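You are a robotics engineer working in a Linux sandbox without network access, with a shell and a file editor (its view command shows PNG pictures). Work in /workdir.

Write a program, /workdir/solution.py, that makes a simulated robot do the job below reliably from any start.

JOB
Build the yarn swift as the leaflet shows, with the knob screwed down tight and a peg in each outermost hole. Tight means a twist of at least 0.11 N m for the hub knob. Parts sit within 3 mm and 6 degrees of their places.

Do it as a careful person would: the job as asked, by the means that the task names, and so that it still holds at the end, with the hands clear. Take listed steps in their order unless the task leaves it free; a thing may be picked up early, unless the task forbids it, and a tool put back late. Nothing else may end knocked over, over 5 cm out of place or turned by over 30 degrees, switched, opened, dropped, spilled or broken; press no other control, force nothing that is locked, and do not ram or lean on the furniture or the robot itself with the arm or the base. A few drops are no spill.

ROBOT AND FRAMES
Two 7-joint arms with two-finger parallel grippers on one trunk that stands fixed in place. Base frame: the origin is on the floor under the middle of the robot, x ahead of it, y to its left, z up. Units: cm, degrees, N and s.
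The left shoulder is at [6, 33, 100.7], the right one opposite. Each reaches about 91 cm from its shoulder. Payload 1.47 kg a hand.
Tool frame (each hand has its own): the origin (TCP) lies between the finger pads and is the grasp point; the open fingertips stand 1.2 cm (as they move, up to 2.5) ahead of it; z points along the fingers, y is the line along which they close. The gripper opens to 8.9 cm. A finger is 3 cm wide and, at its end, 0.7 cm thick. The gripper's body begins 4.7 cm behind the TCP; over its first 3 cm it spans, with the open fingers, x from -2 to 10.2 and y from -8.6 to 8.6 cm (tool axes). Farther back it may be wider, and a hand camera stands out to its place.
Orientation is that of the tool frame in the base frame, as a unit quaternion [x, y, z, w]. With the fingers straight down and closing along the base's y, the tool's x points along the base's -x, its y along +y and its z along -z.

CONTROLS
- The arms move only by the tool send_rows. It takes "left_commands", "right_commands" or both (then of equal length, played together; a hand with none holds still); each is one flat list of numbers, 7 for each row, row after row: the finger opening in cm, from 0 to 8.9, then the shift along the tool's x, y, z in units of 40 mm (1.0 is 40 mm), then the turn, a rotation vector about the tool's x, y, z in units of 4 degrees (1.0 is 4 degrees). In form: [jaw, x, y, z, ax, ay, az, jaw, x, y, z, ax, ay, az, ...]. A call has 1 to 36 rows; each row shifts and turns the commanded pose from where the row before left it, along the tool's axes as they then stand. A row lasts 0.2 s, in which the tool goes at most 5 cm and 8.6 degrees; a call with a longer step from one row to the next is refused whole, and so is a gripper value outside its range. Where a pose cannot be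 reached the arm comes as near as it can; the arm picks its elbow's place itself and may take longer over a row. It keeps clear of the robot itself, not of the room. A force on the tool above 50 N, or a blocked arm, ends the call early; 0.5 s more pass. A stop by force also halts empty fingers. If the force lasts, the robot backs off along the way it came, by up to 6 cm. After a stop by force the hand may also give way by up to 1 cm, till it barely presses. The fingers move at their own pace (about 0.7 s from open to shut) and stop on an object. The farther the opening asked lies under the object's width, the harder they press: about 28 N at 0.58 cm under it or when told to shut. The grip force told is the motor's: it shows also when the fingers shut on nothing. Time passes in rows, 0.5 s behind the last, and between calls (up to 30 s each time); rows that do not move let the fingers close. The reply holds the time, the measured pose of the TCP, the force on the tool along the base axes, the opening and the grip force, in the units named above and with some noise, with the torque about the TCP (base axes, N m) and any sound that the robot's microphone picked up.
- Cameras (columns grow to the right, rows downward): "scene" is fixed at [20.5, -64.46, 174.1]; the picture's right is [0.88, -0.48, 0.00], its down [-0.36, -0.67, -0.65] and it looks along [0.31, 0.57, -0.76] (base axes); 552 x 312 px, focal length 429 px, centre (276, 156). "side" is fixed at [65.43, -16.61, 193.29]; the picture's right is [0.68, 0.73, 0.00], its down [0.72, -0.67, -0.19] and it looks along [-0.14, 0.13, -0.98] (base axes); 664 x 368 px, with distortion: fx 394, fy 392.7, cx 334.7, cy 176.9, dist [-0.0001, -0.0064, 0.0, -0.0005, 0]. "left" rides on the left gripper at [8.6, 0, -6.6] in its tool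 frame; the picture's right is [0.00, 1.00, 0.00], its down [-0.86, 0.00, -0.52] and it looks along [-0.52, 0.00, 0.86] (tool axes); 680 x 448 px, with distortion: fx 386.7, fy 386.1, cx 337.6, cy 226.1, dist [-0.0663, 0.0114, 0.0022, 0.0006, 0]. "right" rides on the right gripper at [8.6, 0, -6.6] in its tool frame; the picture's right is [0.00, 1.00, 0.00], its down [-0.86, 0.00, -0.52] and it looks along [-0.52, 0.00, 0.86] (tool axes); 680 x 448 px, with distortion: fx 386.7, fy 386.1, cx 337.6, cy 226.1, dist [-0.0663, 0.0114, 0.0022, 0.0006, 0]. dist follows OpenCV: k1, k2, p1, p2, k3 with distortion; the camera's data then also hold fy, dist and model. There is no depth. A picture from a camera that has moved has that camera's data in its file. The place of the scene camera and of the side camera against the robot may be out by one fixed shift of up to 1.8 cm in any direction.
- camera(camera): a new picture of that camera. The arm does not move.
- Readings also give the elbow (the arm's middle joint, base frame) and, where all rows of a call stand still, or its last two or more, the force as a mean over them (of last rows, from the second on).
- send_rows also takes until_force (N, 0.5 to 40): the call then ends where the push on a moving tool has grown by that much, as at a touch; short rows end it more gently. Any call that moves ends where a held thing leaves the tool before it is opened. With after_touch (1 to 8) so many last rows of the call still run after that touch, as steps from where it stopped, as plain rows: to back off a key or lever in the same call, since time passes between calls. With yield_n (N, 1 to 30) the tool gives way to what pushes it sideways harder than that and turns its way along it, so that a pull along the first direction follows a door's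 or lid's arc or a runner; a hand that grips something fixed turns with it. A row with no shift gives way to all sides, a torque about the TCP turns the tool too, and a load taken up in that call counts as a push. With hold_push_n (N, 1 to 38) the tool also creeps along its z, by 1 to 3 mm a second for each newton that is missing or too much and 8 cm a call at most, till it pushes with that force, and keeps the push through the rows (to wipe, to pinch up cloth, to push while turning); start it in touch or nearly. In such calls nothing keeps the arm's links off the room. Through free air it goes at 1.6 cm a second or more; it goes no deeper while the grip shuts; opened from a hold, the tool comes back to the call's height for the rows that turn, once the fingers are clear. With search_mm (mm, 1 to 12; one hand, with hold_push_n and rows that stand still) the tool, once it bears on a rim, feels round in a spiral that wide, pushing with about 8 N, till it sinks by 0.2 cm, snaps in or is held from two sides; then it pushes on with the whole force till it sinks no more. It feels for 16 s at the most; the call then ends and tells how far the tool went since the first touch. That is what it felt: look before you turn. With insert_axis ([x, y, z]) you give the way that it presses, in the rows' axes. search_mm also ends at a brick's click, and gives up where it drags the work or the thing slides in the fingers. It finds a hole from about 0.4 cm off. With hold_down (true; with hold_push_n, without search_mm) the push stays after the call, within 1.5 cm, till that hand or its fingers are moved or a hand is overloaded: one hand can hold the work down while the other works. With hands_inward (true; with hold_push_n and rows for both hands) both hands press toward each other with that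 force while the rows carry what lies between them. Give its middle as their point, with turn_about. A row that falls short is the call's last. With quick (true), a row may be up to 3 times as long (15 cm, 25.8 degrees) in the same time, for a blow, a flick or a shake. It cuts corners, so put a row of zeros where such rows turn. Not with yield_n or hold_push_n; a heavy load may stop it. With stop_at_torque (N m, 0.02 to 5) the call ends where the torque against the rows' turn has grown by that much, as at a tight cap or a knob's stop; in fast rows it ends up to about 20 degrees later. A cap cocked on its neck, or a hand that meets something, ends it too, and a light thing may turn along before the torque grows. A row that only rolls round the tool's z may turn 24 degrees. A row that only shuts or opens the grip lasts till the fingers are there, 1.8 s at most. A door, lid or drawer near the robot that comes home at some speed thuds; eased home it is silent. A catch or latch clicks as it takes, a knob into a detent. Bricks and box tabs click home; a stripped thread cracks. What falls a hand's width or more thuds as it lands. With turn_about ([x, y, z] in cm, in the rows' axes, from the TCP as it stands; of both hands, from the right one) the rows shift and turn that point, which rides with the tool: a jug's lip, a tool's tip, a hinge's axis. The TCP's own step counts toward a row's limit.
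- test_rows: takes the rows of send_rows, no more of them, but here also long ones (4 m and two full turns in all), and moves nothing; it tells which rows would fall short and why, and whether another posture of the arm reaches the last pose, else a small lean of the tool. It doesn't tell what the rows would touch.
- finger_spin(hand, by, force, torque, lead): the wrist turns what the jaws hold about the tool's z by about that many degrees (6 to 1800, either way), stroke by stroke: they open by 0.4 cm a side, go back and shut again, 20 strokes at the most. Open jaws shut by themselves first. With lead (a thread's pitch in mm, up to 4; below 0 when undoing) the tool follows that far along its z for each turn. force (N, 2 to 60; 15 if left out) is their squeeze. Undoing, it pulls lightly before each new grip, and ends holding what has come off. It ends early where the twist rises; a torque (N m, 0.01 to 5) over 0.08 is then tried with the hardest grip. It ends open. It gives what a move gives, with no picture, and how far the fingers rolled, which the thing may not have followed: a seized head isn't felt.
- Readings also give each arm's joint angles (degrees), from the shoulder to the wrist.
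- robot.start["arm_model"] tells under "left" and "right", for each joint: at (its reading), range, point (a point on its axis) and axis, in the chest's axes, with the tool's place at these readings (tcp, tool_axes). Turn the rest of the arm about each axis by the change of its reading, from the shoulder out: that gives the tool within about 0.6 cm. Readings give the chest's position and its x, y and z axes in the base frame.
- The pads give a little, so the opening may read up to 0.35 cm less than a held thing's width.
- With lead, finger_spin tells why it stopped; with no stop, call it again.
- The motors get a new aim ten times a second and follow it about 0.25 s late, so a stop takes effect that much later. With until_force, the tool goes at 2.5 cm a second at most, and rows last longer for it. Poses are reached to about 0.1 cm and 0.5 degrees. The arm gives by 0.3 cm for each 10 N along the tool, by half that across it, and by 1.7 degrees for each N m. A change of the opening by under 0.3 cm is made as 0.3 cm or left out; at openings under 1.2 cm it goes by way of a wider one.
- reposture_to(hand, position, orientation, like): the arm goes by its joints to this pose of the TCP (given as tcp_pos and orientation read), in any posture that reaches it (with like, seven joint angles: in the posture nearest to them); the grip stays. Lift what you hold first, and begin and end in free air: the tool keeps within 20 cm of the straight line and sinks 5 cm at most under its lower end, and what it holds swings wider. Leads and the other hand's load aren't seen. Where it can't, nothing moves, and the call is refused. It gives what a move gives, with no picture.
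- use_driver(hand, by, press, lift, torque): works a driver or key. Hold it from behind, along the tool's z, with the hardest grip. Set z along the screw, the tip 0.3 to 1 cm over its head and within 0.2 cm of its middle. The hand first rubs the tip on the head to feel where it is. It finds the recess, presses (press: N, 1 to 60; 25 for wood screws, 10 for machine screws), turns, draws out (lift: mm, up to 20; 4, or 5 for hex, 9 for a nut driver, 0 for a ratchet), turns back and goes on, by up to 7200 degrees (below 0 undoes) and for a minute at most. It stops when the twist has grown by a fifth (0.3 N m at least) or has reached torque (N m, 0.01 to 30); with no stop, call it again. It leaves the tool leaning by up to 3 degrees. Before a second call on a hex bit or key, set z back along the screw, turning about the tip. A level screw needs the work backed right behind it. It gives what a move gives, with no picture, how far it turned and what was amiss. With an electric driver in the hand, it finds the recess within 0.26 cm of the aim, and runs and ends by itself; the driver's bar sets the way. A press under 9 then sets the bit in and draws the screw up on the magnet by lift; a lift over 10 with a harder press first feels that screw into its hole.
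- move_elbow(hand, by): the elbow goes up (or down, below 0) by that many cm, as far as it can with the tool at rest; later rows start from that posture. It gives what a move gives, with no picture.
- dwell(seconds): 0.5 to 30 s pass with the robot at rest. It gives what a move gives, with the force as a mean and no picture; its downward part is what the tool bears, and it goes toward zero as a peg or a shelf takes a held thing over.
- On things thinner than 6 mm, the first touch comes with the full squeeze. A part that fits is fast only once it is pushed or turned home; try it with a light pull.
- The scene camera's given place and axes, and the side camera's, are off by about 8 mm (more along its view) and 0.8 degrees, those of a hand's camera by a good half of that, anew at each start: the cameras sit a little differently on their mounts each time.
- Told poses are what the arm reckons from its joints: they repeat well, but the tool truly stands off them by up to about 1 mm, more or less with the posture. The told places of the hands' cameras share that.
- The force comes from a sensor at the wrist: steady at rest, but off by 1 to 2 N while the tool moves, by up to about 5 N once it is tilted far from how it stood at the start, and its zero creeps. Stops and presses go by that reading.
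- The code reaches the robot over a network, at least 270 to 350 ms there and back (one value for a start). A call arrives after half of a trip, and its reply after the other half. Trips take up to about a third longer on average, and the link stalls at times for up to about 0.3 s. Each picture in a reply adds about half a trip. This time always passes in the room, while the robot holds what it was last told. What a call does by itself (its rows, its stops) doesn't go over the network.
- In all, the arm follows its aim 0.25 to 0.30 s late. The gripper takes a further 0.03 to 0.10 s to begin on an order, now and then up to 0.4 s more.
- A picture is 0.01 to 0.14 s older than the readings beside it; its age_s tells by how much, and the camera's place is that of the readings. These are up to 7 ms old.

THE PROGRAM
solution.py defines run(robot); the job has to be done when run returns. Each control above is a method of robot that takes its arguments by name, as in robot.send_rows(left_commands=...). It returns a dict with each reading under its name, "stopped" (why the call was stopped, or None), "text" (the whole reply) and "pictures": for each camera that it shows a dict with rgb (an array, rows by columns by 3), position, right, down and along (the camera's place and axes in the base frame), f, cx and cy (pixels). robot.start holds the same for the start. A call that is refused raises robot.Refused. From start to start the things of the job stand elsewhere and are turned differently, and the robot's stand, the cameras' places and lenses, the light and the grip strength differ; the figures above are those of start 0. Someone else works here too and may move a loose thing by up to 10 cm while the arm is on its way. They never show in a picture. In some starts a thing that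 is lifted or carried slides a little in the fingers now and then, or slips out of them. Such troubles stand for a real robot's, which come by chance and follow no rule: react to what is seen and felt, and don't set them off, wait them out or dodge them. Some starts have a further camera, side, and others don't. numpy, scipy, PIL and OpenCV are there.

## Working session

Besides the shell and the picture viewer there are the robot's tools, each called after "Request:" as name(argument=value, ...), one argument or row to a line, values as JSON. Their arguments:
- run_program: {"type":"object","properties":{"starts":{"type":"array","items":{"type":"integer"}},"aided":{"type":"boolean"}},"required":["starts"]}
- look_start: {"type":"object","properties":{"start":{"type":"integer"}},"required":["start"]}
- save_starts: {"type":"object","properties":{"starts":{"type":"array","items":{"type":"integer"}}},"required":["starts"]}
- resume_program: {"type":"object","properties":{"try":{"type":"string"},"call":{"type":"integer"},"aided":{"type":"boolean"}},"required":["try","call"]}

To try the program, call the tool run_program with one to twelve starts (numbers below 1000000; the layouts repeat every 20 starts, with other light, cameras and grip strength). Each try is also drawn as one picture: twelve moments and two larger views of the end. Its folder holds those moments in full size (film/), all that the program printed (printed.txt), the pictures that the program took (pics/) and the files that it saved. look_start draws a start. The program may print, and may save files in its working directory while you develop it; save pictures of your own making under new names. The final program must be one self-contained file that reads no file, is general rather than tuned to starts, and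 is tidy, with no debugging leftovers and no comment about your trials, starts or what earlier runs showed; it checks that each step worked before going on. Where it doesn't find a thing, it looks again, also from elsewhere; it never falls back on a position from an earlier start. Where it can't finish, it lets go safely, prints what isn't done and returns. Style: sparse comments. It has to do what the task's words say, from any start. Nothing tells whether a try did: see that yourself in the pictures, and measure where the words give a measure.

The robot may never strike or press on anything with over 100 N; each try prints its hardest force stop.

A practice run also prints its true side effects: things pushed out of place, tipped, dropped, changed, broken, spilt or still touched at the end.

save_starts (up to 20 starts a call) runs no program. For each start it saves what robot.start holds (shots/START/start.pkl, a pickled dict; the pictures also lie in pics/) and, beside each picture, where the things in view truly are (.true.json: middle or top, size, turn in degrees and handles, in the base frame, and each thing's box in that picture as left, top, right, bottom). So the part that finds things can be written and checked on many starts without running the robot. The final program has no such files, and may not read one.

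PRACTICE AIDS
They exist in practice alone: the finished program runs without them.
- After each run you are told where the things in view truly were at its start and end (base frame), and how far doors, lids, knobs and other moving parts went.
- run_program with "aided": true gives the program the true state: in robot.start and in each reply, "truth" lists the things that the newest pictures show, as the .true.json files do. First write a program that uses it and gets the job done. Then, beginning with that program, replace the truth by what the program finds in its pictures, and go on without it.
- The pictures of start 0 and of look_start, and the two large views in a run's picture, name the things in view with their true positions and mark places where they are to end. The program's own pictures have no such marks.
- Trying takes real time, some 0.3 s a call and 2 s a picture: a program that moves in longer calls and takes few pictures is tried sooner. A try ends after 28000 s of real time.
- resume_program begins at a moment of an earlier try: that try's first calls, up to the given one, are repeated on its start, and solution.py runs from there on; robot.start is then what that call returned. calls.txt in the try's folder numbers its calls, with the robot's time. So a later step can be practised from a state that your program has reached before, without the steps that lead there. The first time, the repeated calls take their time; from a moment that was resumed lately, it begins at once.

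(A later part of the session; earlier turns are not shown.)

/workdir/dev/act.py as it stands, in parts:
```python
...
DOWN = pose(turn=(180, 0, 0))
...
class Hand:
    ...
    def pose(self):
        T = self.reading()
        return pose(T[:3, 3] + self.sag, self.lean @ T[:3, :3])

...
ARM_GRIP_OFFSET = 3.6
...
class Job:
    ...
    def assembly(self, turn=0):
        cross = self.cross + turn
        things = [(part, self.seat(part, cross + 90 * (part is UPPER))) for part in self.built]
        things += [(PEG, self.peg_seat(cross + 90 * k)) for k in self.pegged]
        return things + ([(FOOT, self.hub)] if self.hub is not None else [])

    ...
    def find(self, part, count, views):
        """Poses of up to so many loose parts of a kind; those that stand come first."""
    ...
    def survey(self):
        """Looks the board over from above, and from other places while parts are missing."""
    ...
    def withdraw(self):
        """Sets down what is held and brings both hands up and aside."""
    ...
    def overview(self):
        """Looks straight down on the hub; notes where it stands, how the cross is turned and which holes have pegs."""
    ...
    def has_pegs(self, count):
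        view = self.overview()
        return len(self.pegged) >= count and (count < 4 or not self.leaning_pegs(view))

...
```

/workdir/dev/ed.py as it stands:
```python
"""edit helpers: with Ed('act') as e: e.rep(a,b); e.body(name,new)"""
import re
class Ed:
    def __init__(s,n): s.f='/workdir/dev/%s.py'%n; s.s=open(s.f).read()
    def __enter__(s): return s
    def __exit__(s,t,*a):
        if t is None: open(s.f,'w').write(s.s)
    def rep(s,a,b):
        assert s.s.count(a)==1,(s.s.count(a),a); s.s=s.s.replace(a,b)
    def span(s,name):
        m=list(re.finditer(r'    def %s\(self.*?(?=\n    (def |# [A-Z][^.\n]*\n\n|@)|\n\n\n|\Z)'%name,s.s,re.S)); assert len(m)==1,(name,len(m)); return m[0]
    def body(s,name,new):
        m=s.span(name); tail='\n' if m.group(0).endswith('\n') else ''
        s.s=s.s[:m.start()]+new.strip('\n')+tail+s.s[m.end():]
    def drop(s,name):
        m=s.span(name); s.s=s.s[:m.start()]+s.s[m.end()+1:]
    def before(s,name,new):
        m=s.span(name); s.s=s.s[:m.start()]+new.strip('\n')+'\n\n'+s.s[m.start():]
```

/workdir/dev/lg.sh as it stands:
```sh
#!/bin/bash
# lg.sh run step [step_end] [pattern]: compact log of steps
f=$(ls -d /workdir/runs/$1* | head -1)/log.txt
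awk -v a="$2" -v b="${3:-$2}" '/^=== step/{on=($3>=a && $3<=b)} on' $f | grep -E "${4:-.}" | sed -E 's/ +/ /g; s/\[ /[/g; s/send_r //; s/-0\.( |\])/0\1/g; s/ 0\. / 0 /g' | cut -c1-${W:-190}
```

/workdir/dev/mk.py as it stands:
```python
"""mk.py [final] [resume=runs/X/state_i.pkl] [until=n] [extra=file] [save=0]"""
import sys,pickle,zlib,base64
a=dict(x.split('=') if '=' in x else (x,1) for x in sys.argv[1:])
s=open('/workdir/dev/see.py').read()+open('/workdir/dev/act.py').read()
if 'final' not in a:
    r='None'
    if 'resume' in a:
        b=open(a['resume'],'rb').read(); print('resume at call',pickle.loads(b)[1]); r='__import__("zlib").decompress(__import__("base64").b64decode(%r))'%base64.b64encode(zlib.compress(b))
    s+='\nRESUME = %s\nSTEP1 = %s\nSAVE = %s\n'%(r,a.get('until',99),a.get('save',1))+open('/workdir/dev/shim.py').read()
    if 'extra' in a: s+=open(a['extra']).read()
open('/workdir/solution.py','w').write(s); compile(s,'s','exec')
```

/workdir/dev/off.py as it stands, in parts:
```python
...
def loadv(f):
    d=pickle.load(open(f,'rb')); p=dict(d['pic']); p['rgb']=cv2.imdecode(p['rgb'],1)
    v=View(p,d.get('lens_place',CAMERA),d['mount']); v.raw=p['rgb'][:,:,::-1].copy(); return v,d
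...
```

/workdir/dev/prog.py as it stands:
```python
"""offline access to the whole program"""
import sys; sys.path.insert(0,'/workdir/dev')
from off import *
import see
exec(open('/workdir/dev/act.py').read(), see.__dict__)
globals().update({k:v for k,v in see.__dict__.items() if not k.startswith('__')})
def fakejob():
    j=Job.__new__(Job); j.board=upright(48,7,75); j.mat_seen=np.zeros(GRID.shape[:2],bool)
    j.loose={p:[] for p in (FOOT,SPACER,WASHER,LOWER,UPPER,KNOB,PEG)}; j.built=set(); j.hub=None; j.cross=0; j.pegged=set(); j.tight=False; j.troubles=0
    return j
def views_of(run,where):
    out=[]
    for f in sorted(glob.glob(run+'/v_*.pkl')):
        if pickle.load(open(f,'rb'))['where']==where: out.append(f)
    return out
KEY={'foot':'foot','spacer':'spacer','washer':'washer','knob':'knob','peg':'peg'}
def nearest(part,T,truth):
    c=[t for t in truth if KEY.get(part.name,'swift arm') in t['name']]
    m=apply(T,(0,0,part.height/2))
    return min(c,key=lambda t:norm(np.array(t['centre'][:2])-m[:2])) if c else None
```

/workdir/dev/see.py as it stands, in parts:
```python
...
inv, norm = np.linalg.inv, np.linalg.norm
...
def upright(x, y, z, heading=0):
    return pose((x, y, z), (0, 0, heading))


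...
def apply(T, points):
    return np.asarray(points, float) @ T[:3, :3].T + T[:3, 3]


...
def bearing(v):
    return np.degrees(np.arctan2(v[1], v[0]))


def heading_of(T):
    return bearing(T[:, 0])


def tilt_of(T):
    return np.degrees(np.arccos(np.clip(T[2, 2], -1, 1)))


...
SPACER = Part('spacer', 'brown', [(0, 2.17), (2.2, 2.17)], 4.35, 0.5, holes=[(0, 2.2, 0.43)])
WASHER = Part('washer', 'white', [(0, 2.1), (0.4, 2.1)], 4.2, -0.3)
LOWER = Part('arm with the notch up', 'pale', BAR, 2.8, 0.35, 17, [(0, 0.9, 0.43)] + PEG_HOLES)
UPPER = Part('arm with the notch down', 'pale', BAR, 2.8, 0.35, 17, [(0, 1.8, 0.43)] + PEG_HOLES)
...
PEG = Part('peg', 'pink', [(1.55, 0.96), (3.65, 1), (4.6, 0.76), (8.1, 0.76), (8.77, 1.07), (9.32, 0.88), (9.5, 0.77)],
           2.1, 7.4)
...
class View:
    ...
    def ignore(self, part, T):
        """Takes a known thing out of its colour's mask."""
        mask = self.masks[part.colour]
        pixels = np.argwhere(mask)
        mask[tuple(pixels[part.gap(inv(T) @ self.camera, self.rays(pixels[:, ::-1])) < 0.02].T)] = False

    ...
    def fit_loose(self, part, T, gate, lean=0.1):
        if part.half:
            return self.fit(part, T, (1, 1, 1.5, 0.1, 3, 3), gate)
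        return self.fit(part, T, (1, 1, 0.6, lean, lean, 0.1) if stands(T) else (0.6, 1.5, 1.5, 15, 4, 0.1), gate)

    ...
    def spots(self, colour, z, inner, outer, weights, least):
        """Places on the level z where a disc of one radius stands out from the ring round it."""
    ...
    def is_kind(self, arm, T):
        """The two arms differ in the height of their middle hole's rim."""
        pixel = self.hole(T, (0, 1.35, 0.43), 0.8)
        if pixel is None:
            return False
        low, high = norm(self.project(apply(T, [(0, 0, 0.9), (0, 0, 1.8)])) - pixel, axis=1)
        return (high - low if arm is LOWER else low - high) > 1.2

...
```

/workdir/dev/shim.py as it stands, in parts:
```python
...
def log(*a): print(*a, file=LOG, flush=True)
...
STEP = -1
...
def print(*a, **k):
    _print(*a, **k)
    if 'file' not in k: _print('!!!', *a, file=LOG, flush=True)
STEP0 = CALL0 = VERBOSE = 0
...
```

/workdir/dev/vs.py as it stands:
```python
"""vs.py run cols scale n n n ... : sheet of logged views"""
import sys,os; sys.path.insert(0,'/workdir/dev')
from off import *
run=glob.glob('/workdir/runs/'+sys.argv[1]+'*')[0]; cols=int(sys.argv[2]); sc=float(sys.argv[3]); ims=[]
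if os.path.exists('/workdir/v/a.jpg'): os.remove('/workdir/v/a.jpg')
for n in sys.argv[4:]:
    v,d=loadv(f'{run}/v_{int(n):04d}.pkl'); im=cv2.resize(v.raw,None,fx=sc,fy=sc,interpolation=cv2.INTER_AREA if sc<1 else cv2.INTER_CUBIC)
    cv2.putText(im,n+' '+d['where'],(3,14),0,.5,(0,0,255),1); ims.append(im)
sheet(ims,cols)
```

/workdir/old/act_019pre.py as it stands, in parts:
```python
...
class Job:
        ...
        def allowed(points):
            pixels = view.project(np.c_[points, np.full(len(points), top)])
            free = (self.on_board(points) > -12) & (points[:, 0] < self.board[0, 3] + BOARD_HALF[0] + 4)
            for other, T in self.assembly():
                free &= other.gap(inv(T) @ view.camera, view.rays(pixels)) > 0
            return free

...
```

```bash
cd /workdir; grep -E 'PICKED|HELD|!!!' runs/023_start6/log.txt | cut -c1-80 | paste - - - | cut -c1-160; grep -B6 'PICKED 3' runs/023_start6/log.txt | cut -c1-130;  grep -B12 'PICKED 3' runs/023_start6/log.txt | head -5 | cut -c1-150
```

```text
    HELD washer [ 0.16 -0.03  2.15] tilt 0	PICKED 0 right 4.12	    HELD washer [ 0.06 -0.2   2.1 ] tilt 0
    HELD washer [ 0.16 -0.01  2.13] tilt 0	PICKED 1 right 4.12	    HELD washer [ 0.21 -0.17  2.1 ] tilt 0
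    HELD washer [ 0.09 -0.09  2.15] tilt 0	PICKED 2 right 4.12	    HELD washer [-0.   -0.24  2.16] tilt 0
    HELD washer [ 0.17 -0.03  2.14] tilt 0	PICKED 3 right 4.07	    HELD washer [ 0.14 -0.19  2.13] tilt 0
    HELD washer [ 0.18 -0.1   2.12] tilt 0	PICKED 4 right 4.07	    HELD washer [-0.01 -0.2   2.11] tilt 0
    HELD washer [ 0.23 -0.    2.16] tilt 0	PICKED 5 right 4.07	    HELD washer [ 0.19 -0.13  2.14] tilt 0
    HELD washer [ 0.16 -0.08  2.19] tilt 0	PICKED 6 right 4.05	    HELD washer [ 0.04 -0.27  2.14] tilt 0
    HELD washer [0.21 0.01 2.15] tilt 0	PICKED 7 right 4.05	    HELD washer [ 0.15 -0.17  2.17] tilt 0
    HELD washer [ 0.18 -0.1   2.13] tilt 0	PICKED 8 right 3.88	    HELD washer [ 0.06 -0.22  2.17] tilt 0
    HELD washer [0.22 0.03 2.15] tilt 0	PICKED 9 right 3.88	    HELD washer [ 0.14 -0.12  2.1 ] tilt 0
!!! Not done: stand the foot, put on the spacer, put on the washer, put on the a	!!! calls 306 clock 634 real 448	
  #193 431s send_r r n=1 [47.08, -14.9, 77.68] F [-0.1, 0.5, 3.0] open 4.07 j [-13, 19, 36, 132, -20, 33, -51]  
  #194 432s send_r r n=5 [47.02, -14.94, 80.54] F [-0.1, 0.7, -0.3] open 4.07 j [-15, 14, 39, 132, -15, 37, -55]  
#195 look r in pick [ 47.03 -15.07  80.54] hd 89.7 tilt 0.0
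    HELD washer [ 0.17 -0.03  2.14] tilt 0
    in_hand washer [ 47.03 -15.21  78.14] hd 89.7 tilt 0.5 d [-0.06 -0.   -0.11] [ 0.05 -0.55  0.  ] sc 211 su 0.63 h 0 true [47.0
    in_hand washer [ 47.04 -15.39  77.96] hd 89.7 tilt 0.7 d [-0.23 -0.02 -0.29] [ 0.04  0.6  -0.  ] sc 251 su 0.76 h 0 true [47.0
PICKED 3 right 4.07
    refit washer [ 47.02 -15.1   75.34] hd 90.0 tilt 0.0 d [0.01 0.03 0.01] [0. 0. 0.] sc 244 su 0.93 h 0 true [47.1, -14.9] z 75.3 yaw 168.0 tilt 0
    refit washer [ 47.02 -15.11  75.34] hd 90.0 tilt 0.0 d [-0. -0.  0.] [0. 0. 0.] sc 244 su 0.93 h 0 true [47.1, -14.9] z 75.3 yaw 168.0 tilt 0
  #189 422s send_r r n=2 [47.05, -14.95, 81.33] F [-0.2, 0.2, 0.0] open 6.01 j [-16, 13, 40, 132, -14, 38, -56]  
  #190 425s send_r r n=12 [47.05, -14.94, 77.89] F [0.1, 0.3, 0.2] open 6.01 j [-13, 19, 36, 132, -20, 34, -52]  
  #191 426s send_r r n=1 [47.05, -14.95, 77.89] F [0.0, 0.5, 0.1] open 4.8 j [-13, 19, 36, 133, -20, 34, -52]  
```

```bash
cd /workdir; cat > /tmp/x_lean.py <<'E'
_att = Job.attempt
def attempt(self, name, step, done):
    if name == 'put in peg 4':
        self.loose[PEG] = []
        print('has pegs', self.has_pegs(4))
    return _att(self, name, step, done)
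Job.attempt = attempt
E
python dev/mk.py resume=runs/021_start6/state_9.pkl extra=/tmp/x_lean.py
```

```text
resume at call 607
```

Request:
resume_program(
  try="021_start6",
  call=654,
  aided=true,
)

```text
start 6: the program ran to its end; ended at 1503 s after 19 calls; force stops 0; side effects: none; picture: runs/024_start6/film.png
truly, at the start (base frame, cm): swift foot middle [52.4, -4.9, 79.5], turned -87.0 degrees; hub spacer middle [50.5, -37.4, 76.4], turned -102.0 degrees; slip washer middle [41.6, -32.3, 76.3], turned 90.0 degrees; swift arm middle [51.7, 25.7, 76.2], turned 180.0 degrees; swift arm middle [51.7, 33.7, 76.2], turned 180.0 degrees; skein peg middle [51.1, -24.3, 80.1], turned 90.0 degrees; skein peg middle [59.1, -24.3, 80.1], turned 90.0 degrees; skein peg middle [51.1, -32.3, 80.1], turned 90.0 degrees; skein peg middle [59.1, -32.3, 80.1], turned 90.0 degrees; hub knob middle [38.8, 9.5, 76.5], turned -130.0 degrees; swift project board middle [51.1, 0.7, 75.4], turned -90.0 degrees
truly, at the end (base frame, cm): swift foot middle [47.8, -1.5, 79.5], turned -85.0 degrees; hub spacer middle [47.9, -1.5, 79.0], turned -50.0 degrees; swift arm middle [47.8, -1.6, 81.4], turned 49.0 degrees; swift arm middle [47.8, -1.6, 81.4], turned -39.0 degrees; skein peg middle [58.0, 10.1, 85.5], turned -20.0 degrees; skein peg middle [59.8, -11.4, 85.5], turned 13.0 degrees; skein peg middle [35.9, 8.3, 85.5], turned -73.0 degrees; skein peg middle [37.7, -13.3, 85.5], turned 9.0 degrees; hub knob middle [47.8, -1.5, 83.7], turned -127.0 degrees
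has pegs False
The yarn swift is built.
calls 626 clock 1503 real 34
```

```bash
cd /workdir; W=170 dev/lg.sh 021_start11 4 4 'look|refit|!!!|notch down|HELD|FORCED' | sed -n '/FORCED/,$p' | cut -c1-165 | head -56; ls runs/021_start11/v_02[3-9]* | sed 's/.*v_//' | tr '\n' ' '
```

```text
 FORCED DROP at row 14 of 20
!!! Trying to put on the arm with the notch down: the arm with the notch down slipped out of the fingers
#235 look l in overview [31.3 15.07 105.21] hd -50.0 tilt 30.8
#237 look l in overview [31.24 14.93 105.31] hd -48.5 tilt 30.9
#239 look l in survey [40.42 42.65 111.34] hd -0.2 tilt 26.0
#241 look l in survey [40.35 18.66 111.31] hd 0.1 tilt 26.2
#244 look r in survey [40.25 6.65 111.52] hd 0.2 tilt 26.0
#246 look r in survey [40.26 -13.38 111.33] hd -0.3 tilt 26.0
 arm with the notch down ['[34.5 23.83 73.6 ] hd -162.3 tilt 0.9']
#249 look l in hover [37.89 24.8 86.97] hd -162.3 tilt 1.0
 refit h down [36.31 20.92 73.24] hd -155.9 tilt 3.4 d [-0.85 3.32 -0.35] [0. -2.6 6.4] sc 270 su 0.13 h 2 true [35.2, 21.3] z 75.3 yaw -156.0 tilt 161
!!! Trying to put on the arm with the notch down: the arm with the notch down is not where it was
#254 look r in overview [30.83 9.32 105.05] hd 41.7 tilt 30.8
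#256 look r in overview [31.02 9.12 105.29] hd 41.7 tilt 30.8
#259 look l in survey [45.4 51.6 111.44] hd -0.3 tilt 26.4
#261 look l in survey [45.31 27.65 111.41] hd -0.1 tilt 25.9
#264 look r in survey [45.5 15.67 111.07] hd -0.2 tilt 26.1
#266 look r in survey [45.35 -4.43 111.38] hd 0.2 tilt 26.0
 arm with the notch down ['[34.46 22.56 74.49] hd -161.1 tilt 2.1']
#269 look l in hover [37.72 23.64 86.97] hd -160.8 tilt 2.3
 refit h down [34.17 20.81 76.66] hd -156.3 tilt 7.6 d [0.76 1.56 2.2 ] [-0.01 -9.7 4.87] sc 357 su 0.10 h 1 true [35.2, 21.3] z 75.3 yaw -156.0 tilt 161
!!! Trying to put on the arm with the notch down: the arm with the notch down is not where it was
#274 look l in overview [31.33 14.79 105.47] hd -48.2 tilt 31.1
#276 look l in overview [31.29 14.99 105.35] hd -48.8 tilt 30.6
#278 look l in survey [34.31 33.64 111.23] hd 0.2 tilt 26.3
#280 look l in survey [34.26 9.61 111.34] hd 0.1 tilt 25.9
#283 look r in survey [34.07 -2.41 111.17] hd 0.4 tilt 26.0
#285 look r in survey [34.28 -22.24 111.42] hd -0.2 tilt 26.1
 arm with the notch down ['[34.87 20.99 78.42] hd -155.2 tilt 9.1']
#288 look l in hover [38.38 22.61 89.66] hd -155.2 tilt 9.1
 refit h down [34.79 21.17 80.65] hd -156.3 tilt 16.6 d [0.34 -0.2 2.21] [0. -7.59 -1. ] sc 470 su 0.16 h 3 true [35.2, 21.3] z 75.3 yaw -156.0 tilt 161
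#290 look l in hover [38.77 22.89 91.34] hd -156.5 tilt 16.6
 refit h down [34.91 21.23 80.43] hd -156.3 tilt 16.3 d [-0.19 -0.01 -0.17] [0. 0.36 -0.07] sc 693 su 0.35 h 4 true [35.2, 21.3] z 75.3 yaw -156.0 tilt 161
!!! ODD STOP stopped in row 5 (left hand): the held thing left the tool; the commanded pose is now the measured one
!!! Trying to put on the arm with the notch down: the arm with the notch down slipped out of the fingers
#299 look r in overview [30.98 9.31 105.28] hd 41.5 tilt 31.1
#301 look r in overview [30.93 9.1 105.41] hd 44.2 tilt 31.1
#304 look l in survey [46.28 37.59 111.28] hd -0.4 tilt 26.0
#306 look l in survey [46.36 13.53 111.35] hd -0.1 tilt 26.1
#309 look r in survey [46.29 1.57 111.2 ] hd -0.3 tilt 26.0
#311 look r in survey [46.44 -18.32 111.4 ] hd -0.1 tilt 26.2
#314 look l in survey [40.36 42.53 111.38] hd 0.0 tilt 25.5
#316 look l in survey [40.26 18.64 111.37] hd 0.1 tilt 26.1
#319 look r in survey [40.16 6.63 111.64] hd -0.1 tilt 26.0
#321 look r in survey [40.33 -13.36 111.29] hd -0.0 tilt 26.1
 arm with the notch down ['[34.33 23.94 73.57] hd -162.6 tilt 0.7']
#324 look l in hover [37.78 25.01 86.83] hd -162.5 tilt 0.8
 refit h down [35.16 20.56 74.65] hd -155.4 tilt 4.5 d [0.23 3.47 1.07] [0 -3.72 7.15] sc 136 su 0.05 h 1 true [35.0, 21.4] z 75.3 yaw -157.0 tilt 161
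!!! Trying to put on the arm with the notch down: the arm with the notch down is not where it was
#329 look l in overview [31.2 14.67 105.23] hd -46.0 tilt 31.0
#331 look l in overview [31.25 14.88 105.36] hd -46.1 tilt 31.0
#333 look l in survey [40.25 42.68 111.4 ] hd -0.1 tilt 26.0
#335 look l in survey [40.39 18.58 111.43] hd 0.4 tilt 26.2
#338 look r in survey [40.33 6.55 111.37] hd -0.2 tilt 25.8
#340 look r in survey [40.39 -13.38 111.26] hd -0.2 tilt 26.2
 arm with the notch down ['[34.29 23.87 73.6 ] hd -162.4 tilt 1.3']
0235.pkl 0237.pkl 0239.pkl 0241.pkl 0244.pkl 0246.pkl 0249.pkl 0254.pkl 0256.pkl 0259.pkl 0261.pkl 0264.pkl 0266.pkl 0269.pkl 0274.pkl 0276.pkl 0278.pkl 0280.pkl 0283.pkl 0285.pkl 0288.pkl 0290.pkl 0299.pkl 
```

```bash
cd /workdir; python dev/vs.py 021_start11 2 0.9 237 241 269 290; grep -A6 '^#290' runs/021_start11/log.txt | cut -c1-170
```

```text
#290 look l in hover [38.77 22.89 91.34] hd -156.5 tilt 16.6
    refit h down [34.91 21.23 80.43] hd -156.3 tilt 16.3 d [-0.19 -0.01 -0.17] [ 0.    0.36 -0.07] sc 693 su 0.35 h 4 true [35.2, 21.3] z 75.3 yaw -156.0 tilt 161
  #291 637s send_r l n=3 [38.73, 22.88, 85.62] F [1.1, -0.2, -0.3] open 4.64 j [-3, -5, 14, 140, 13, 58, -153]  
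  #292 640s send_r l n=12 [38.75, 22.88, 82.11] F [1.0, 0.0, 0.0] open 4.64 j [-3, 0, 15, 142, 12, 52, -154]  
  #293 642s send_r l n=1 [38.79, 22.91, 82.24] F [1.0, 0.2, 1.8] open 2.92 j [-3, 0, 15, 142, 13, 52, -153]  
!!! ODD STOP stopped in row 5 (left hand): the held thing left the tool; the commanded pose is now the measured one
  #294 643s send_r l n=5 [38.82, 22.91, 85.22] F [1.2, -0.4, -0.4] open 0.0 j [-3, -4, 14, 141, 13, 57, -153]  STOP stopped in row 5 (left hand): the held thing 
```

View /workdir/v/a.jpg

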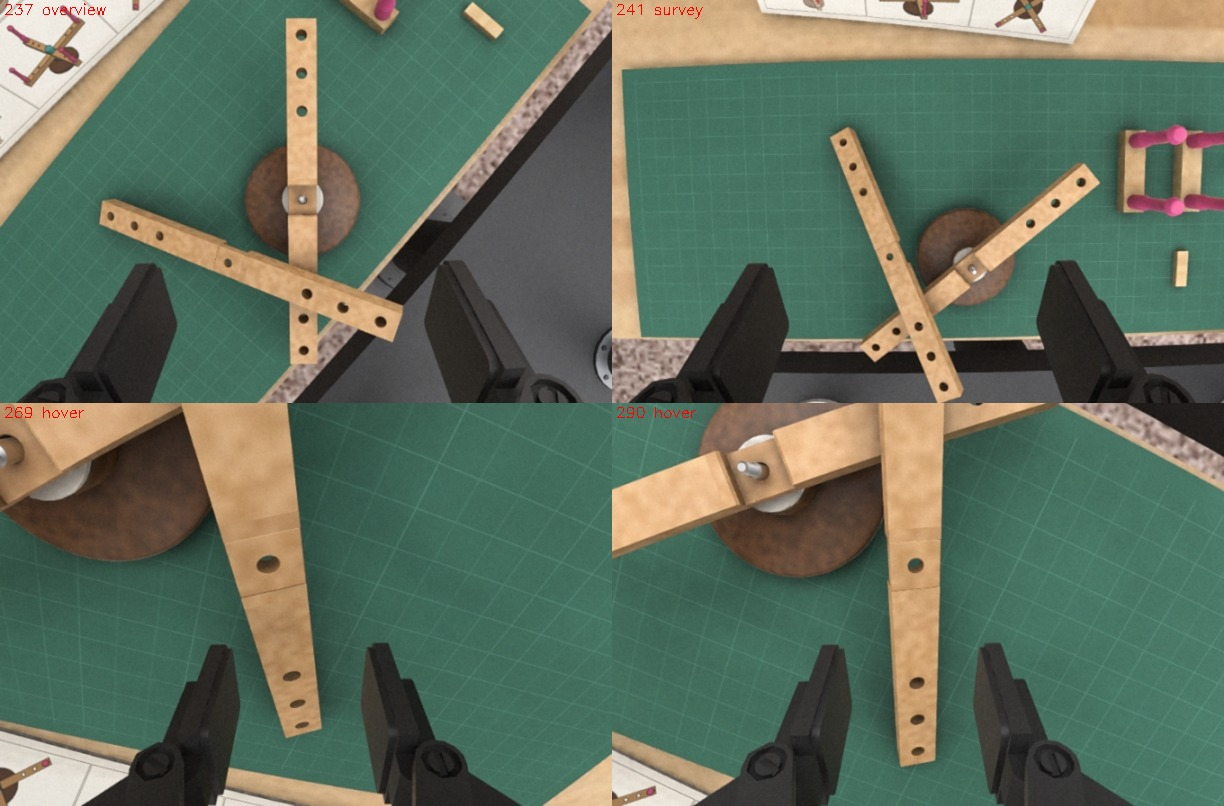

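```bash
cd /workdir; cat /tmp/t20.py; python - <<'E'
import sys; sys.path.insert(0,'dev')
from ed import Ed
with Ed('see') as e:
    e.body('find_arms','''
    def find_arms(self, part, floor, allowed):
        """Arms are found by their rows of holes. One end lies on the floor; the other may be propped up."""
        pits = self.spots('pale', floor + part.height, 0.35, 1.25, (-1, 1), 0.65)
        pits, fits = pits[allowed(pits)], []
        for i, j in np.argwhere(abs(norm(pits[:, None] - pits, axis=2) - 7) < 0.5):
            end = upright(*pits[i], floor, bearing(pits[j] - pits[i]))
            expected = apply(end, [(x + 15.5, 0, 0) for x, _, _ in part.holes])[:, :2]
            if (norm(expected[:, None] - pits, axis=2).min(axis=1) < 1.2).sum() < 3:
                continue
            fit = self.fit_loose(part, end @ pose((15.5, 0, 0)), 1.1)
            if fit.support < 0.5 or tilt_of(fit.pose) > 3 or abs(fit.pose[2, 3] - floor) > 1:
                ramps = [self.propped(end, slope) for slope in (7, 14, 21)]
                fit = max([fit] + [self.fit_loose(part, T, 1.1) for T in ramps], key=lambda fit: fit.score)
            if len(fit.holes) >= 4 and self.is_kind(part, fit.pose):
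                fits.append(fit)
        return fits

    def propped(self, end, slope):
        """The pose of an arm that rises at this slope and looks as if it lay flat from its outer hole at `end`."""
        hole, inner = apply(end, [(0, 0, 1.8), (7, 0, 1.8)])
        inner += (self.camera[:3, 3] - inner) * 7 * np.sin(np.radians(slope)) / (self.camera[2, 3] - inner[2])
        return upright(*hole, bearing(inner - hole)) @ pose(turn=(0, -slope, 0)) @ pose((15.5, 0, -1.8))
''')
with Ed('act') as e:
    e.rep("""        grip = pose((-ARM_GRIP_OFFSET * bool(part.half), 0, max(part.grip, self.floor + 0.12 - T[2, 3]) + reach)) @ DOWN
""","""        tips = max(part.grip - 0.8 * (tilt_of(T) > 6), self.floor + 0.12 - T[2, 3])
        grip = pose((-ARM_GRIP_OFFSET * bool(part.half), 0, tips + reach)) @ DOWN
""")
E
cat > /tmp/t32.py <<'E'
import sys; sys.path.insert(0,'/workdir/dev')
from prog import *
fs=[f for f in views_of('/workdir/runs/021_start11','survey') if int(f[-8:-4])>230]
for f in fs:
    v,d=loadv(f); j=fakejob(); j.board=upright(41.4,14.6,d['floor']); j.hub=d['hub']; j.cross=d['cross']; j.built={SPACER,WASHER,LOWER}
    for p,T in j.assembly(): v.ignore(p,T)
    t=time.time(); fits=v.find(UPPER,j.floor,j.within_bounds)
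    print(f[-8:-4],[(x.pose[:3,3],round(heading_of(x.pose)),round(tilt_of(x.pose),1),int(x.score),round(float(x.support),2),len(x.holes)) for x in fits],'%.1f'%(time.time()-t))
print([t for t in d['truth'] if 'arm' in t['name']])
E
python /tmp/t32.py | grep -v '\[\] ' | sed 's/np.float64//g; s/array//g'
```

```text
import sys; sys.path.insert(0,'/workdir/dev')
from prog import *
for run in sorted(glob.glob('/workdir/runs/01[678]_*')):
    fs=views_of(run,'survey')[:4]
    if len(fs)<4: print(run,'no views'); continue
    L=[loadv(f) for f in fs]; views=[v for v,d in L]; truth=sum([d['truth'] for v,d in L],[])
    j=fakejob(); t=time.time(); j.note_board(views); s=''
    for p in j.loose:
        P=j.find(p,4 if p is PEG else 1,views)
        e=[norm(np.array(nearest(p,T,truth)['centre'][:2])-T[:2,3]) for T in P]
        s+=f' {p.name[-4:]} {len(P)} {max(e,default=9):.1f} z{max([T[2,3]-75.3 for T in P],key=abs,default=9):.1f} t{max([tilt_of(T) for T in P],default=0):.0f} |'
    print(run[-7:],s,'%.0fs'%(time.time()-t))
0239 [(([34.89, 21.32, 80.07]), -156, (14.9), 538, 0.54, 6)] 0.7
0241 [(([34.88, 21.38, 79.95]), -157, (15.2), 556, 0.54, 7)] 0.6
0244 [(([34.92, 21.19, 79.92]), -156, (15.5), 437, 0.37, 7)] 0.7
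0264 [(([34.94, 21.16, 79.95]), -156, (15.6), 431, 0.44, 5)] 0.6
0266 [(([35.  , 20.95, 80.07]), -156, (15.6), 282, 0.26, 4)] 0.6
0278 [(([34.88, 21.19, 79.22]), -156, (12.6), 496, 0.54, 5)] 0.6
0304 [(([34.68, 21.56, 79.94]), -157, (16.2), 545, 0.59, 5)] 0.7
0314 [(([34.67, 21.48, 79.96]), -157, (15.2), 479, 0.41, 7)] 0.7
0319 [(([34.73, 21.32, 79.83]), -157, (14.9), 404, 0.32, 7)] 0.6
0333 [(([34.66, 21.66, 80.12]), -157, (16.5), 497, 0.47, 6)] 0.6
0338 [(([34.74, 21.23, 79.88]), -156, (15.4), 416, 0.33, 7)] 0.6
0360 [(([34.84, 20.93, 80.23]), -156, (15.6), 259, 0.22, 4)] 0.7
0375 [(([34.86, 21.35, 80.1 ]), -156, (16.2), 382, 0.36, 5)] 0.6
[{'name': 'swift arm', 'centre': [33.9, 12.0, 81.6], 'size': [34.0, 2.8, 1.8], 'yaw': 134.0, 'tilt': 7, 'foot_top_z': [78.6, 84.6]}, {'name': 'swift arm', 'centre': [35.0, 21.4, 80.8], 'size': [34.0, 2.8, 1.8], 'yaw': -157.0, 'tilt': 161, 'foot_top_z': [75.3, 86.3]}]
```

```bash
cd /workdir; cp dev/see.py /tmp/see_prop.py; python - <<'E'
import sys; sys.path.insert(0,'dev')
from ed import Ed
with Ed('see') as e:
    e.drop('propped')
    e.rep("ramps = [self.propped(end, slope) for slope in (7, 14, 21)]","ramps = [end @ pose(turn=(0, -slope, 0)) @ pose((15.5, 0, 0)) for slope in (7, 14, 21)]")
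E
python /tmp/t32.py | grep -v '\[\] ' | sed 's/np.float64//g; s/array//g' | head -14; python /tmp/t20.py | cut -c1-200
```

```text
0239 [(([35.57, 20.26, 76.76]), -150, (2.5), 482, 0.65, 4)] 0.7
0241 [(([34.88, 21.4 , 79.95]), -157, (15.3), 556, 0.54, 7)] 0.6
0244 [(([34.5 , 23.83, 73.6 ]), -162, (0.9), 385, 0.49, 4)] 0.7
0264 [(([34.87, 21.23, 79.76]), -157, (14.1), 416, 0.42, 5)] 0.7
0266 [(([34.46, 22.46, 77.94]), -159, (10.8), 246, 0.21, 4)] 0.7
0278 [(([34.89, 21.15, 79.19]), -156, (12.6), 496, 0.54, 5)] 0.6
0304 [(([34.7 , 21.53, 79.98]), -157, (15.7), 551, 0.6, 5)] 0.7
0314 [(([35.33, 20.39, 76.47]), -150, (2.5), 310, 0.34, 4)] 0.7
0319 [(([34.33, 23.94, 73.57]), -163, (0.7), 400, 0.52, 4)] 0.7
0333 [(([34.68, 21.5 , 79.95]), -156, (14.1), 499, 0.48, 6)] 0.7
0338 [(([34.55, 21.6 , 79.05]), -158, (12.8), 360, 0.35, 5)] 0.7
0360 [(([34.15, 22.68, 77.56]), -162, (8.1), 361, 0.41, 4)] 0.6
0375 [(([34.17, 23.19, 74.37]), -162, (1.8), 346, 0.42, 4)] 0.6
[{'name': 'swift arm', 'centre': [33.9, 12.0, 81.6], 'size': [34.0, 2.8, 1.8], 'yaw': 134.0, 'tilt': 7, 'foot_top_z': [78.6, 84.6]}, {'name': 'swift arm', 'centre': [35.0, 21.4, 80.8], 'size': [34.0, 2.8, 1.8], 'yaw': -157.0, 'tilt': 161, 'foot_top_z': [75.3, 86.3]}]
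_start0  foot 1 0.5 z-0.5 t0 | acer 1 1.2 z0.3 t0 | sher 1 1.4 z0.7 t0 | h up 1 1.4 z0.1 t1 | down 1 0.6 z-0.3 t0 | knob 1 1.5 z-0.6 t0 | peg 4 1.1 z0.4 t0 | 9s
_start1  foot 1 0.3 z0.1 t0 | acer 1 0.0 z-0.6 t0 | sher 1 0.2 z-0.1 t0 | h up 1 0.3 z0.4 t0 | down 1 0.3 z0.3 t0 | knob 1 0.2 z-0.6 t0 | peg 4 0.2 z-0.6 t0 | 6s
_start3  foot 1 0.2 z0.5 t0 | acer 1 0.2 z0.7 t0 | sher 1 0.3 z0.5 t0 | h up 1 0.1 z0.7 t0 | down 1 0.4 z0.6 t1 | knob 1 0.3 z0.1 t0 | peg 4 0.5 z0.5 t0 | 9s
_start4  foot 1 0.4 z-1.4 t0 | acer 1 0.6 z-0.3 t0 | sher 1 0.3 z-0.0 t0 | h up 1 0.6 z-1.4 t0 | down 1 0.6 z-1.6 t0 | knob 1 0.5 z-1.0 t0 | peg 4 0.3 z-0.6 t0 | 11s
_start5  foot 1 0.3 z-1.6 t0 | acer 1 0.2 z-0.2 t0 | sher 1 0.1 z0.4 t0 | h up 1 0.3 z-1.6 t0 | down 1 0.3 z-1.7 t0 | knob 1 0.1 z-0.5 t0 | peg 4 0.1 z-0.2 t0 | 14s
_start6  foot 1 0.3 z-0.7 t0 | acer 1 0.2 z-0.3 t0 | sher 1 0.5 z0.0 t0 | h up 1 0.3 z0.2 t0 | down 1 0.3 z0.1 t0 | knob 1 0.7 z-0.9 t0 | peg 4 0.3 z-0.4 t0 | 10s
_start7  foot 1 0.6 z-1.1 t0 | acer 1 0.5 z-0.1 t0 | sher 1 0.6 z0.2 t0 | h up 1 0.4 z-0.8 t0 | down 1 0.7 z-0.6 t0 | knob 1 0.6 z-0.8 t0 | peg 4 0.6 z-0.6 t0 | 9s
_start8  foot 1 0.4 z0.8 t0 | acer 1 0.9 z0.5 t0 | sher 1 0.8 z0.8 t0 | h up 1 0.4 z0.6 t0 | down 1 0.5 z0.8 t0 | knob 1 0.7 z-0.7 t0 | peg 4 1.1 z-0.4 t0 | 9s
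_start9  foot 1 0.1 z-0.8 t0 | acer 1 0.8 z0.1 t0 | sher 1 0.1 z0.1 t0 | h up 1 0.2 z-0.4 t0 | down 1 0.2 z-0.4 t0 | knob 1 0.7 z-0.7 t0 | peg 4 0.5 z-0.2 t0 | 7s
start10  foot 1 0.5 z-1.2 t0 | acer 1 0.5 z0.3 t0 | sher 1 0.4 z0.5 t0 | h up 1 0.4 z-1.2 t0 | down 1 0.4 z-1.2 t0 | knob 1 0.3 z-0.8 t0 | peg 4 0.5 z-0.6 t0 | 10s
start11  foot 1 0.1 z-0.9 t0 | acer 1 0.3 z-0.7 t0 | sher 1 0.6 z-0.4 t0 | h up 1 0.1 z-0.7 t1 | down 1 0.2 z-0.6 t0 | knob 1 0.6 z-0.9 t0 | peg 4 0.7 z-0.3 t0 | 9s
start12  foot 1 0.6 z-0.7 t0 | acer 1 1.0 z-0.1 t0 | sher 1 0.5 z0.1 t0 | h up 1 0.2 z-0.1 t0 | down 1 0.6 z-0.7 t0 | knob 1 0.5 z-0.1 t0 | peg 4 0.5 z-0.2 t0 | 10s
start13  foot 1 0.2 z0.4 t0 | acer 1 0.3 z0.5 t0 | sher 1 0.3 z0.6 t0 | h up 1 0.1 z0.2 t0 | down 1 0.1 z0.4 t0 | knob 1 0.7 z-0.3 t0 | peg 4 0.5 z0.4 t0 | 10s
start14  foot 1 0.3 z0.1 t0 | acer 1 0.3 z0.1 t0 | sher 1 0.7 z0.2 t0 | h up 1 0.2 z0.2 t0 | down 1 0.3 z0.2 t0 | knob 1 0.4 z-0.7 t0 | peg 4 0.8 z-0.2 t0 | 7s
start15  foot 1 0.8 z-0.8 t0 | acer 1 1.0 z0.8 t0 | sher 1 0.6 z0.3 t0 | h up 1 0.8 z-0.8 t0 | down 1 0.9 z0.3 t0 | knob 1 0.6 z-1.0 t0 | peg 4 0.9 z-0.3 t0 | 8s
start16  foot 1 0.8 z0.3 t0 | acer 1 0.6 z-0.1 t0 | sher 1 0.5 z0.2 t0 | h up 1 0.5 z-0.7 t1 | down 1 0.6 z0.6 t0 | knob 1 0.9 z-0.1 t0 | peg 4 0.8 z-0.5 t0 | 15s
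start17  foot 1 0.3 z-0.2 t0 | acer 1 0.3 z-0.3 t0 | sher 1 0.6 z-0.0 t0 | h up 1 0.4 z0.1 t0 | down 1 0.2 z-0.1 t0 | knob 1 0.3 z-0.5 t0 | peg 4 0.3 z-0.4 t0 | 10s
start18  foot 1 0.1 z0.7 t0 | acer 1 0.2 z0.6 t0 | sher 1 0.8 z0.3 t0 | h up 1 0.2 z0.7 t0 | down 1 0.3 z0.6 t0 | knob 1 1.2 z-0.2 t0 | peg 4 0.8 z0.5 t0 | 11s
```

```bash
cd /workdir; cp /tmp/see_prop.py dev/see.py; python /tmp/t20.py | awk -F'|' '{print substr($1,1,8),$4,$5,$8}' | paste - - | cut -c1-200; sed -n '229,235p' runs/021_start11/calls.txt; cat > /tmp/x_again.py <<'E'
_att = Job.attempt
def attempt(self, name, step, done):
    if STEP + 1 == STEP0:
        for h in self.hands: h.parked = False
        self.withdraw(); self.overview(); self.survey()
    return _att(self, name, step, done)
Job.attempt = attempt
E
python dev/mk.py resume=runs/021_start11/state_4.pkl extra=/tmp/x_again.py until=6
```

```text
_start0   h up 1 1.4 z0.1 t1   down 1 0.6 z-0.3 t0   8s	_start1   h up 1 0.3 z0.4 t0   down 1 0.3 z0.3 t0   6s
_start3   h up 1 0.1 z0.7 t0   down 1 0.4 z0.6 t1   8s	_start4   h up 1 0.6 z-1.4 t0   down 1 0.6 z-1.6 t0   11s
_start5   h up 1 0.3 z-1.6 t0   down 1 0.3 z-1.7 t0   13s	_start6   h up 1 0.3 z0.2 t0   down 1 0.3 z0.1 t0   10s
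_start7   h up 1 0.4 z-0.8 t0   down 1 0.7 z-0.6 t0   9s	_start8   h up 1 0.4 z0.6 t0   down 1 0.5 z0.8 t0   9s
_start9   h up 1 0.2 z-0.4 t0   down 1 0.2 z-0.4 t0   7s	start10   h up 1 0.4 z-1.2 t0   down 1 0.4 z-1.2 t0   10s
start11   h up 1 0.1 z-0.7 t1   down 1 0.2 z-0.6 t0   8s	start12   h up 1 0.2 z-0.1 t0   down 1 0.6 z-0.7 t0   10s
start13   h up 1 0.1 z0.2 t0   down 1 0.1 z0.4 t0   9s	start14   h up 1 0.2 z0.2 t0   down 1 0.3 z0.2 t0   7s
start15   h up 1 0.8 z-0.8 t0   down 1 0.9 z0.3 t0   8s	start16   h up 1 0.5 z-0.7 t1   down 1 0.6 z0.6 t0   14s
start17   h up 1 0.4 z0.1 t0   down 1 0.2 z-0.1 t0   10s	start18   h up 1 0.2 z0.7 t0   down 1 0.3 z0.6 t0   11s
229 498.8 s send_rows
230 500.3 s send_rows
231 501.6 s send_rows
232 504.1 s send_rows
233 507.7 s reposture_to
234 512.1 s send_rows
235 512.4 s camera
resume at call 218
```

Request:
resume_program(
  try="021_start11",
  call=233,
  aided=true,
)

```text
start 11: the program ran to its end; ended at 866 s after 100 calls; force stops 0; side effects: none; picture: runs/025_start11/film.png
truly, at the start (base frame, cm): swift foot middle [32.3, 28.9, 79.5], turned 169.0 degrees; hub spacer middle [30.2, -4.1, 76.4], turned 63.0 degrees; slip washer middle [31.7, -18.4, 76.3], turned 90.0 degrees; swift arm middle [41.5, 39.6, 76.2], turned -180.0 degrees; swift arm middle [41.5, 47.6, 76.2], turned -180.0 degrees; skein peg middle [41.2, -10.4, 80.1], turned 90.0 degrees; skein peg middle [49.2, -10.4, 80.1], turned 90.0 degrees; skein peg middle [41.2, -18.4, 80.1], turned 90.0 degrees; skein peg middle [49.2, -18.4, 80.1], turned 90.0 degrees; hub knob middle [47.1, -27.5, 76.5], turned 61.0 degrees; swift project board middle [41.1, 14.6, 75.4], turned -90.0 degrees; yarn swift leaflet middle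 [74.3, 17.0, 87.3], turned -96.0 degrees
truly, at the end (base frame, cm): swift foot middle [33.9, 11.9, 79.5], turned 134.0 degrees; hub spacer middle [33.9, 11.9, 79.0], turned 53.0 degrees; slip washer middle [33.9, 11.9, 80.3], turned 119.0 degrees; swift arm middle [34.0, 11.9, 81.4], turned 135.0 degrees; swift arm middle [34.0, 11.9, 81.4], turned -134.0 degrees; skein peg middle [41.2, -10.4, 80.1], turned 90.0 degrees; skein peg middle [49.2, -10.4, 80.1], turned 90.0 degrees; skein peg middle [41.2, -18.4, 80.1], turned 90.0 degrees; skein peg middle [49.2, -18.4, 80.1], turned 90.0 degrees; hub knob middle [33.9, 11.9, 83.7], turned 114.0 degrees
Trying to put on the arm with the notch down: the arm with the notch down is not seen in the fingers
Not done: put in peg 1, put in peg 2, put in peg 3, put in peg 4
calls 318 clock 866 real 727
```

```bash
cd /workdir; ls runs | tail -3; W=165 dev/lg.sh 025_start11 4 4 'look|refit|!!!|in_hand|HELD|STOP' | sed -n '1,44p'
```

```text
023_start6
024_start6
025_start11
#240 look l in hover [38.6 22.91 89.92] hd -156.7 tilt 15.4
 refit h down [34.89 21.24 80.38] hd -156.3 tilt 16.1 d [0.12 0.11 0.32] [0. -0.62 0.4 ] sc 708 su 0.32 h 4 true [35.2, 21.3] z 75.3 yaw -156.0 tilt 161
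#242 look l in hover [38.59 22.86 90.34] hd -156.2 tilt 15.9
 refit h down [34.8 21.23 80.7 ] hd -156.3 tilt 16.8 d [0.18 -0.03 0.28] [0. -0.74 -0.08] sc 654 su 0.31 h 3 true [35.2, 21.3] z 75.3 yaw -156.0 tilt 161
#247 look l in pick [38.42 22.83 84.65] hd -156.2 tilt 16.8
 HELD h down [2.72 -0.02 3.18] tilt 164
 in_hand h down [34.91 21. 83.73] hd -156.0 tilt 16.8 d [0 0.27 0 ] [0 0.03 0.19] sc 331 su 0.03 h 0 true [35.2, 21.4] z 76.9 yaw -156.0 tilt 164
 in_hand h down [34.3 21.01 81.75] hd -156.2 tilt 15.6 d [-0.04 0.01 -2.05] [0 1.25 0.05] sc 644 su 0.12 h 0 true [35.2, 21.4] z 76.9 yaw -156.0 tilt 164
!!! Trying to put on the arm with the notch down: the arm with the notch down is not seen in the fingers
 #249 575s l n=19 [38.36, 22.86, 83.15] F [0.6, -0.1, 0.1] open 2.81 j [2, -1, 10, 142, 12, 54, -153] STOP stopped in row 9 (left hand): FORCE; the comm
#255 look l in overview [31.12 14.91 111.56] hd -48.3 tilt 31.4
#257 look l in overview [31.14 14.87 111.38] hd -45.4 tilt 31.0
#259 look l in survey [40.31 42.61 111.38] hd -0.1 tilt 26.1
#261 look l in survey [40.35 18.58 111.29] hd 0.1 tilt 26.1
#264 look r in survey [40.24 6.74 111.23] hd 0.2 tilt 25.9
#266 look r in survey [40.33 -13.46 111.33] hd -0.3 tilt 26.0
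#269 look l in hover [38.43 23.35 89.97] hd -156.1 tilt 14.5
 refit h down [34.6 21.63 80.62] hd -156.3 tilt 16.4 d [0.32 0.07 0.7 ] [0. -1.94 -0.03] sc 670 su 0.30 h 3 true [35.0, 21.7] z 75.3 yaw -156.0 tilt 161
#271 look l in hover [38.25 23.24 90.53] hd -156.0 tilt 16.3
 refit h down [34.71 21.75 80. ] hd -156.3 tilt 14.9 d [-0.32 -0.06 -0.55] [0. 1.44 -0.05] sc 803 su 0.42 h 4 true [35.0, 21.7] z 75.3 yaw -156.0 tilt 161
#276 look l in pick [38.44 23.32 84.03] hd -156.6 tilt 14.9
 HELD h down [3.66 0 1.21] tilt 165
 in_hand h down [34.72 21.71 82.91] hd -156.8 tilt 15.1 d [-0.05 0.01 -0.01] [-0.01 -0.11 -0.14] sc 641 su 0.05 h 1 true [34.9, 21.8] z 78.4 yaw -157.0 tilt 165
 in_hand h down [34.72 21.71 82.89] hd -156.8 tilt 15.4 d [-0.05 0.01 -0.03] [-0.01 -0.44 -0.14] sc 650 su 0.05 h 1 true [34.9, 21.8] z 78.4 yaw -157.0 tilt 165
#278 look l in align [36.52 14.54 87.71] hd -134.8 tilt 0.1
 HELD h down [3.65 0.07 1.41] tilt 176
 in_hand h down [33.87 11.87 85.48] hd -135.2 tilt 0.2 d [0.15 -0.01 -0.11] [-0.01 0.18 -0.24] sc 209 su 0.02 h 1 true [33.9, 12.0] z 84.4 yaw -135.0 tilt 176
 in_hand h down [33.99 11.98 85.39] hd -134.9 tilt 3.6 d [-0.02 -0.01 -0.2 ] [0. 3.66 0.04] sc 476 su 0.05 h 1 true [34.0, 11.9] z 80.5 yaw 137.0 tilt 0
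#280 look l in align [36.6 14.67 86.39] hd -133.2 tilt 3.5
 HELD h down [3.64 0.06 1.41] tilt 180
 in_hand h down [34.03 11.95 84.29] hd -133.4 tilt 0.2 d [0 0 0] [0. 0 0] sc 523 su 0.06 h 1 true [34.0, 12.0] z 84.3 yaw -133.0 tilt 180
 in_hand h down [34.04 11.96 84.29] hd -133.4 tilt 0.2 d [-0.01 0 0 ] [0. 0 0] sc 521 su 0.06 h 1 true [34.0, 12.0] z 84.3 yaw -133.0 tilt 180
#285 look l in overview [31.17 14.83 111.4 ] hd -43.2 tilt 30.9
```

```bash
cd /workdir
cat > /tmp/x_hub.py <<'E'
_pick = Job.pick
SHIFTS = {'washer': (6, -5), 'arm with the notch down': (-4, 7), 'knob': (3, 3)}
def pick(self, part):
    hand = _pick(self, part)
    d = SHIFTS.pop(part.name, None)
    if d:
        log('!!! INJECT hub', d); self.hub = pose((*d, 0)) @ self.hub; self.cross += 15
    return hand
Job.pick = pick
_fit_peg = Job.fit_peg
ONCE = [1]
def fit_peg(self):
    if len(self.pegged) == 1 and ONCE:
        ONCE.pop(); log('!!! INJECT hub at peg'); self.hub = pose((-3, 4, 0)) @ self.hub
    return _fit_peg(self)
Job.fit_peg = fit_peg
E
python dev/mk.py extra=/tmp/x_hub.py
```

```text
(no output)
```

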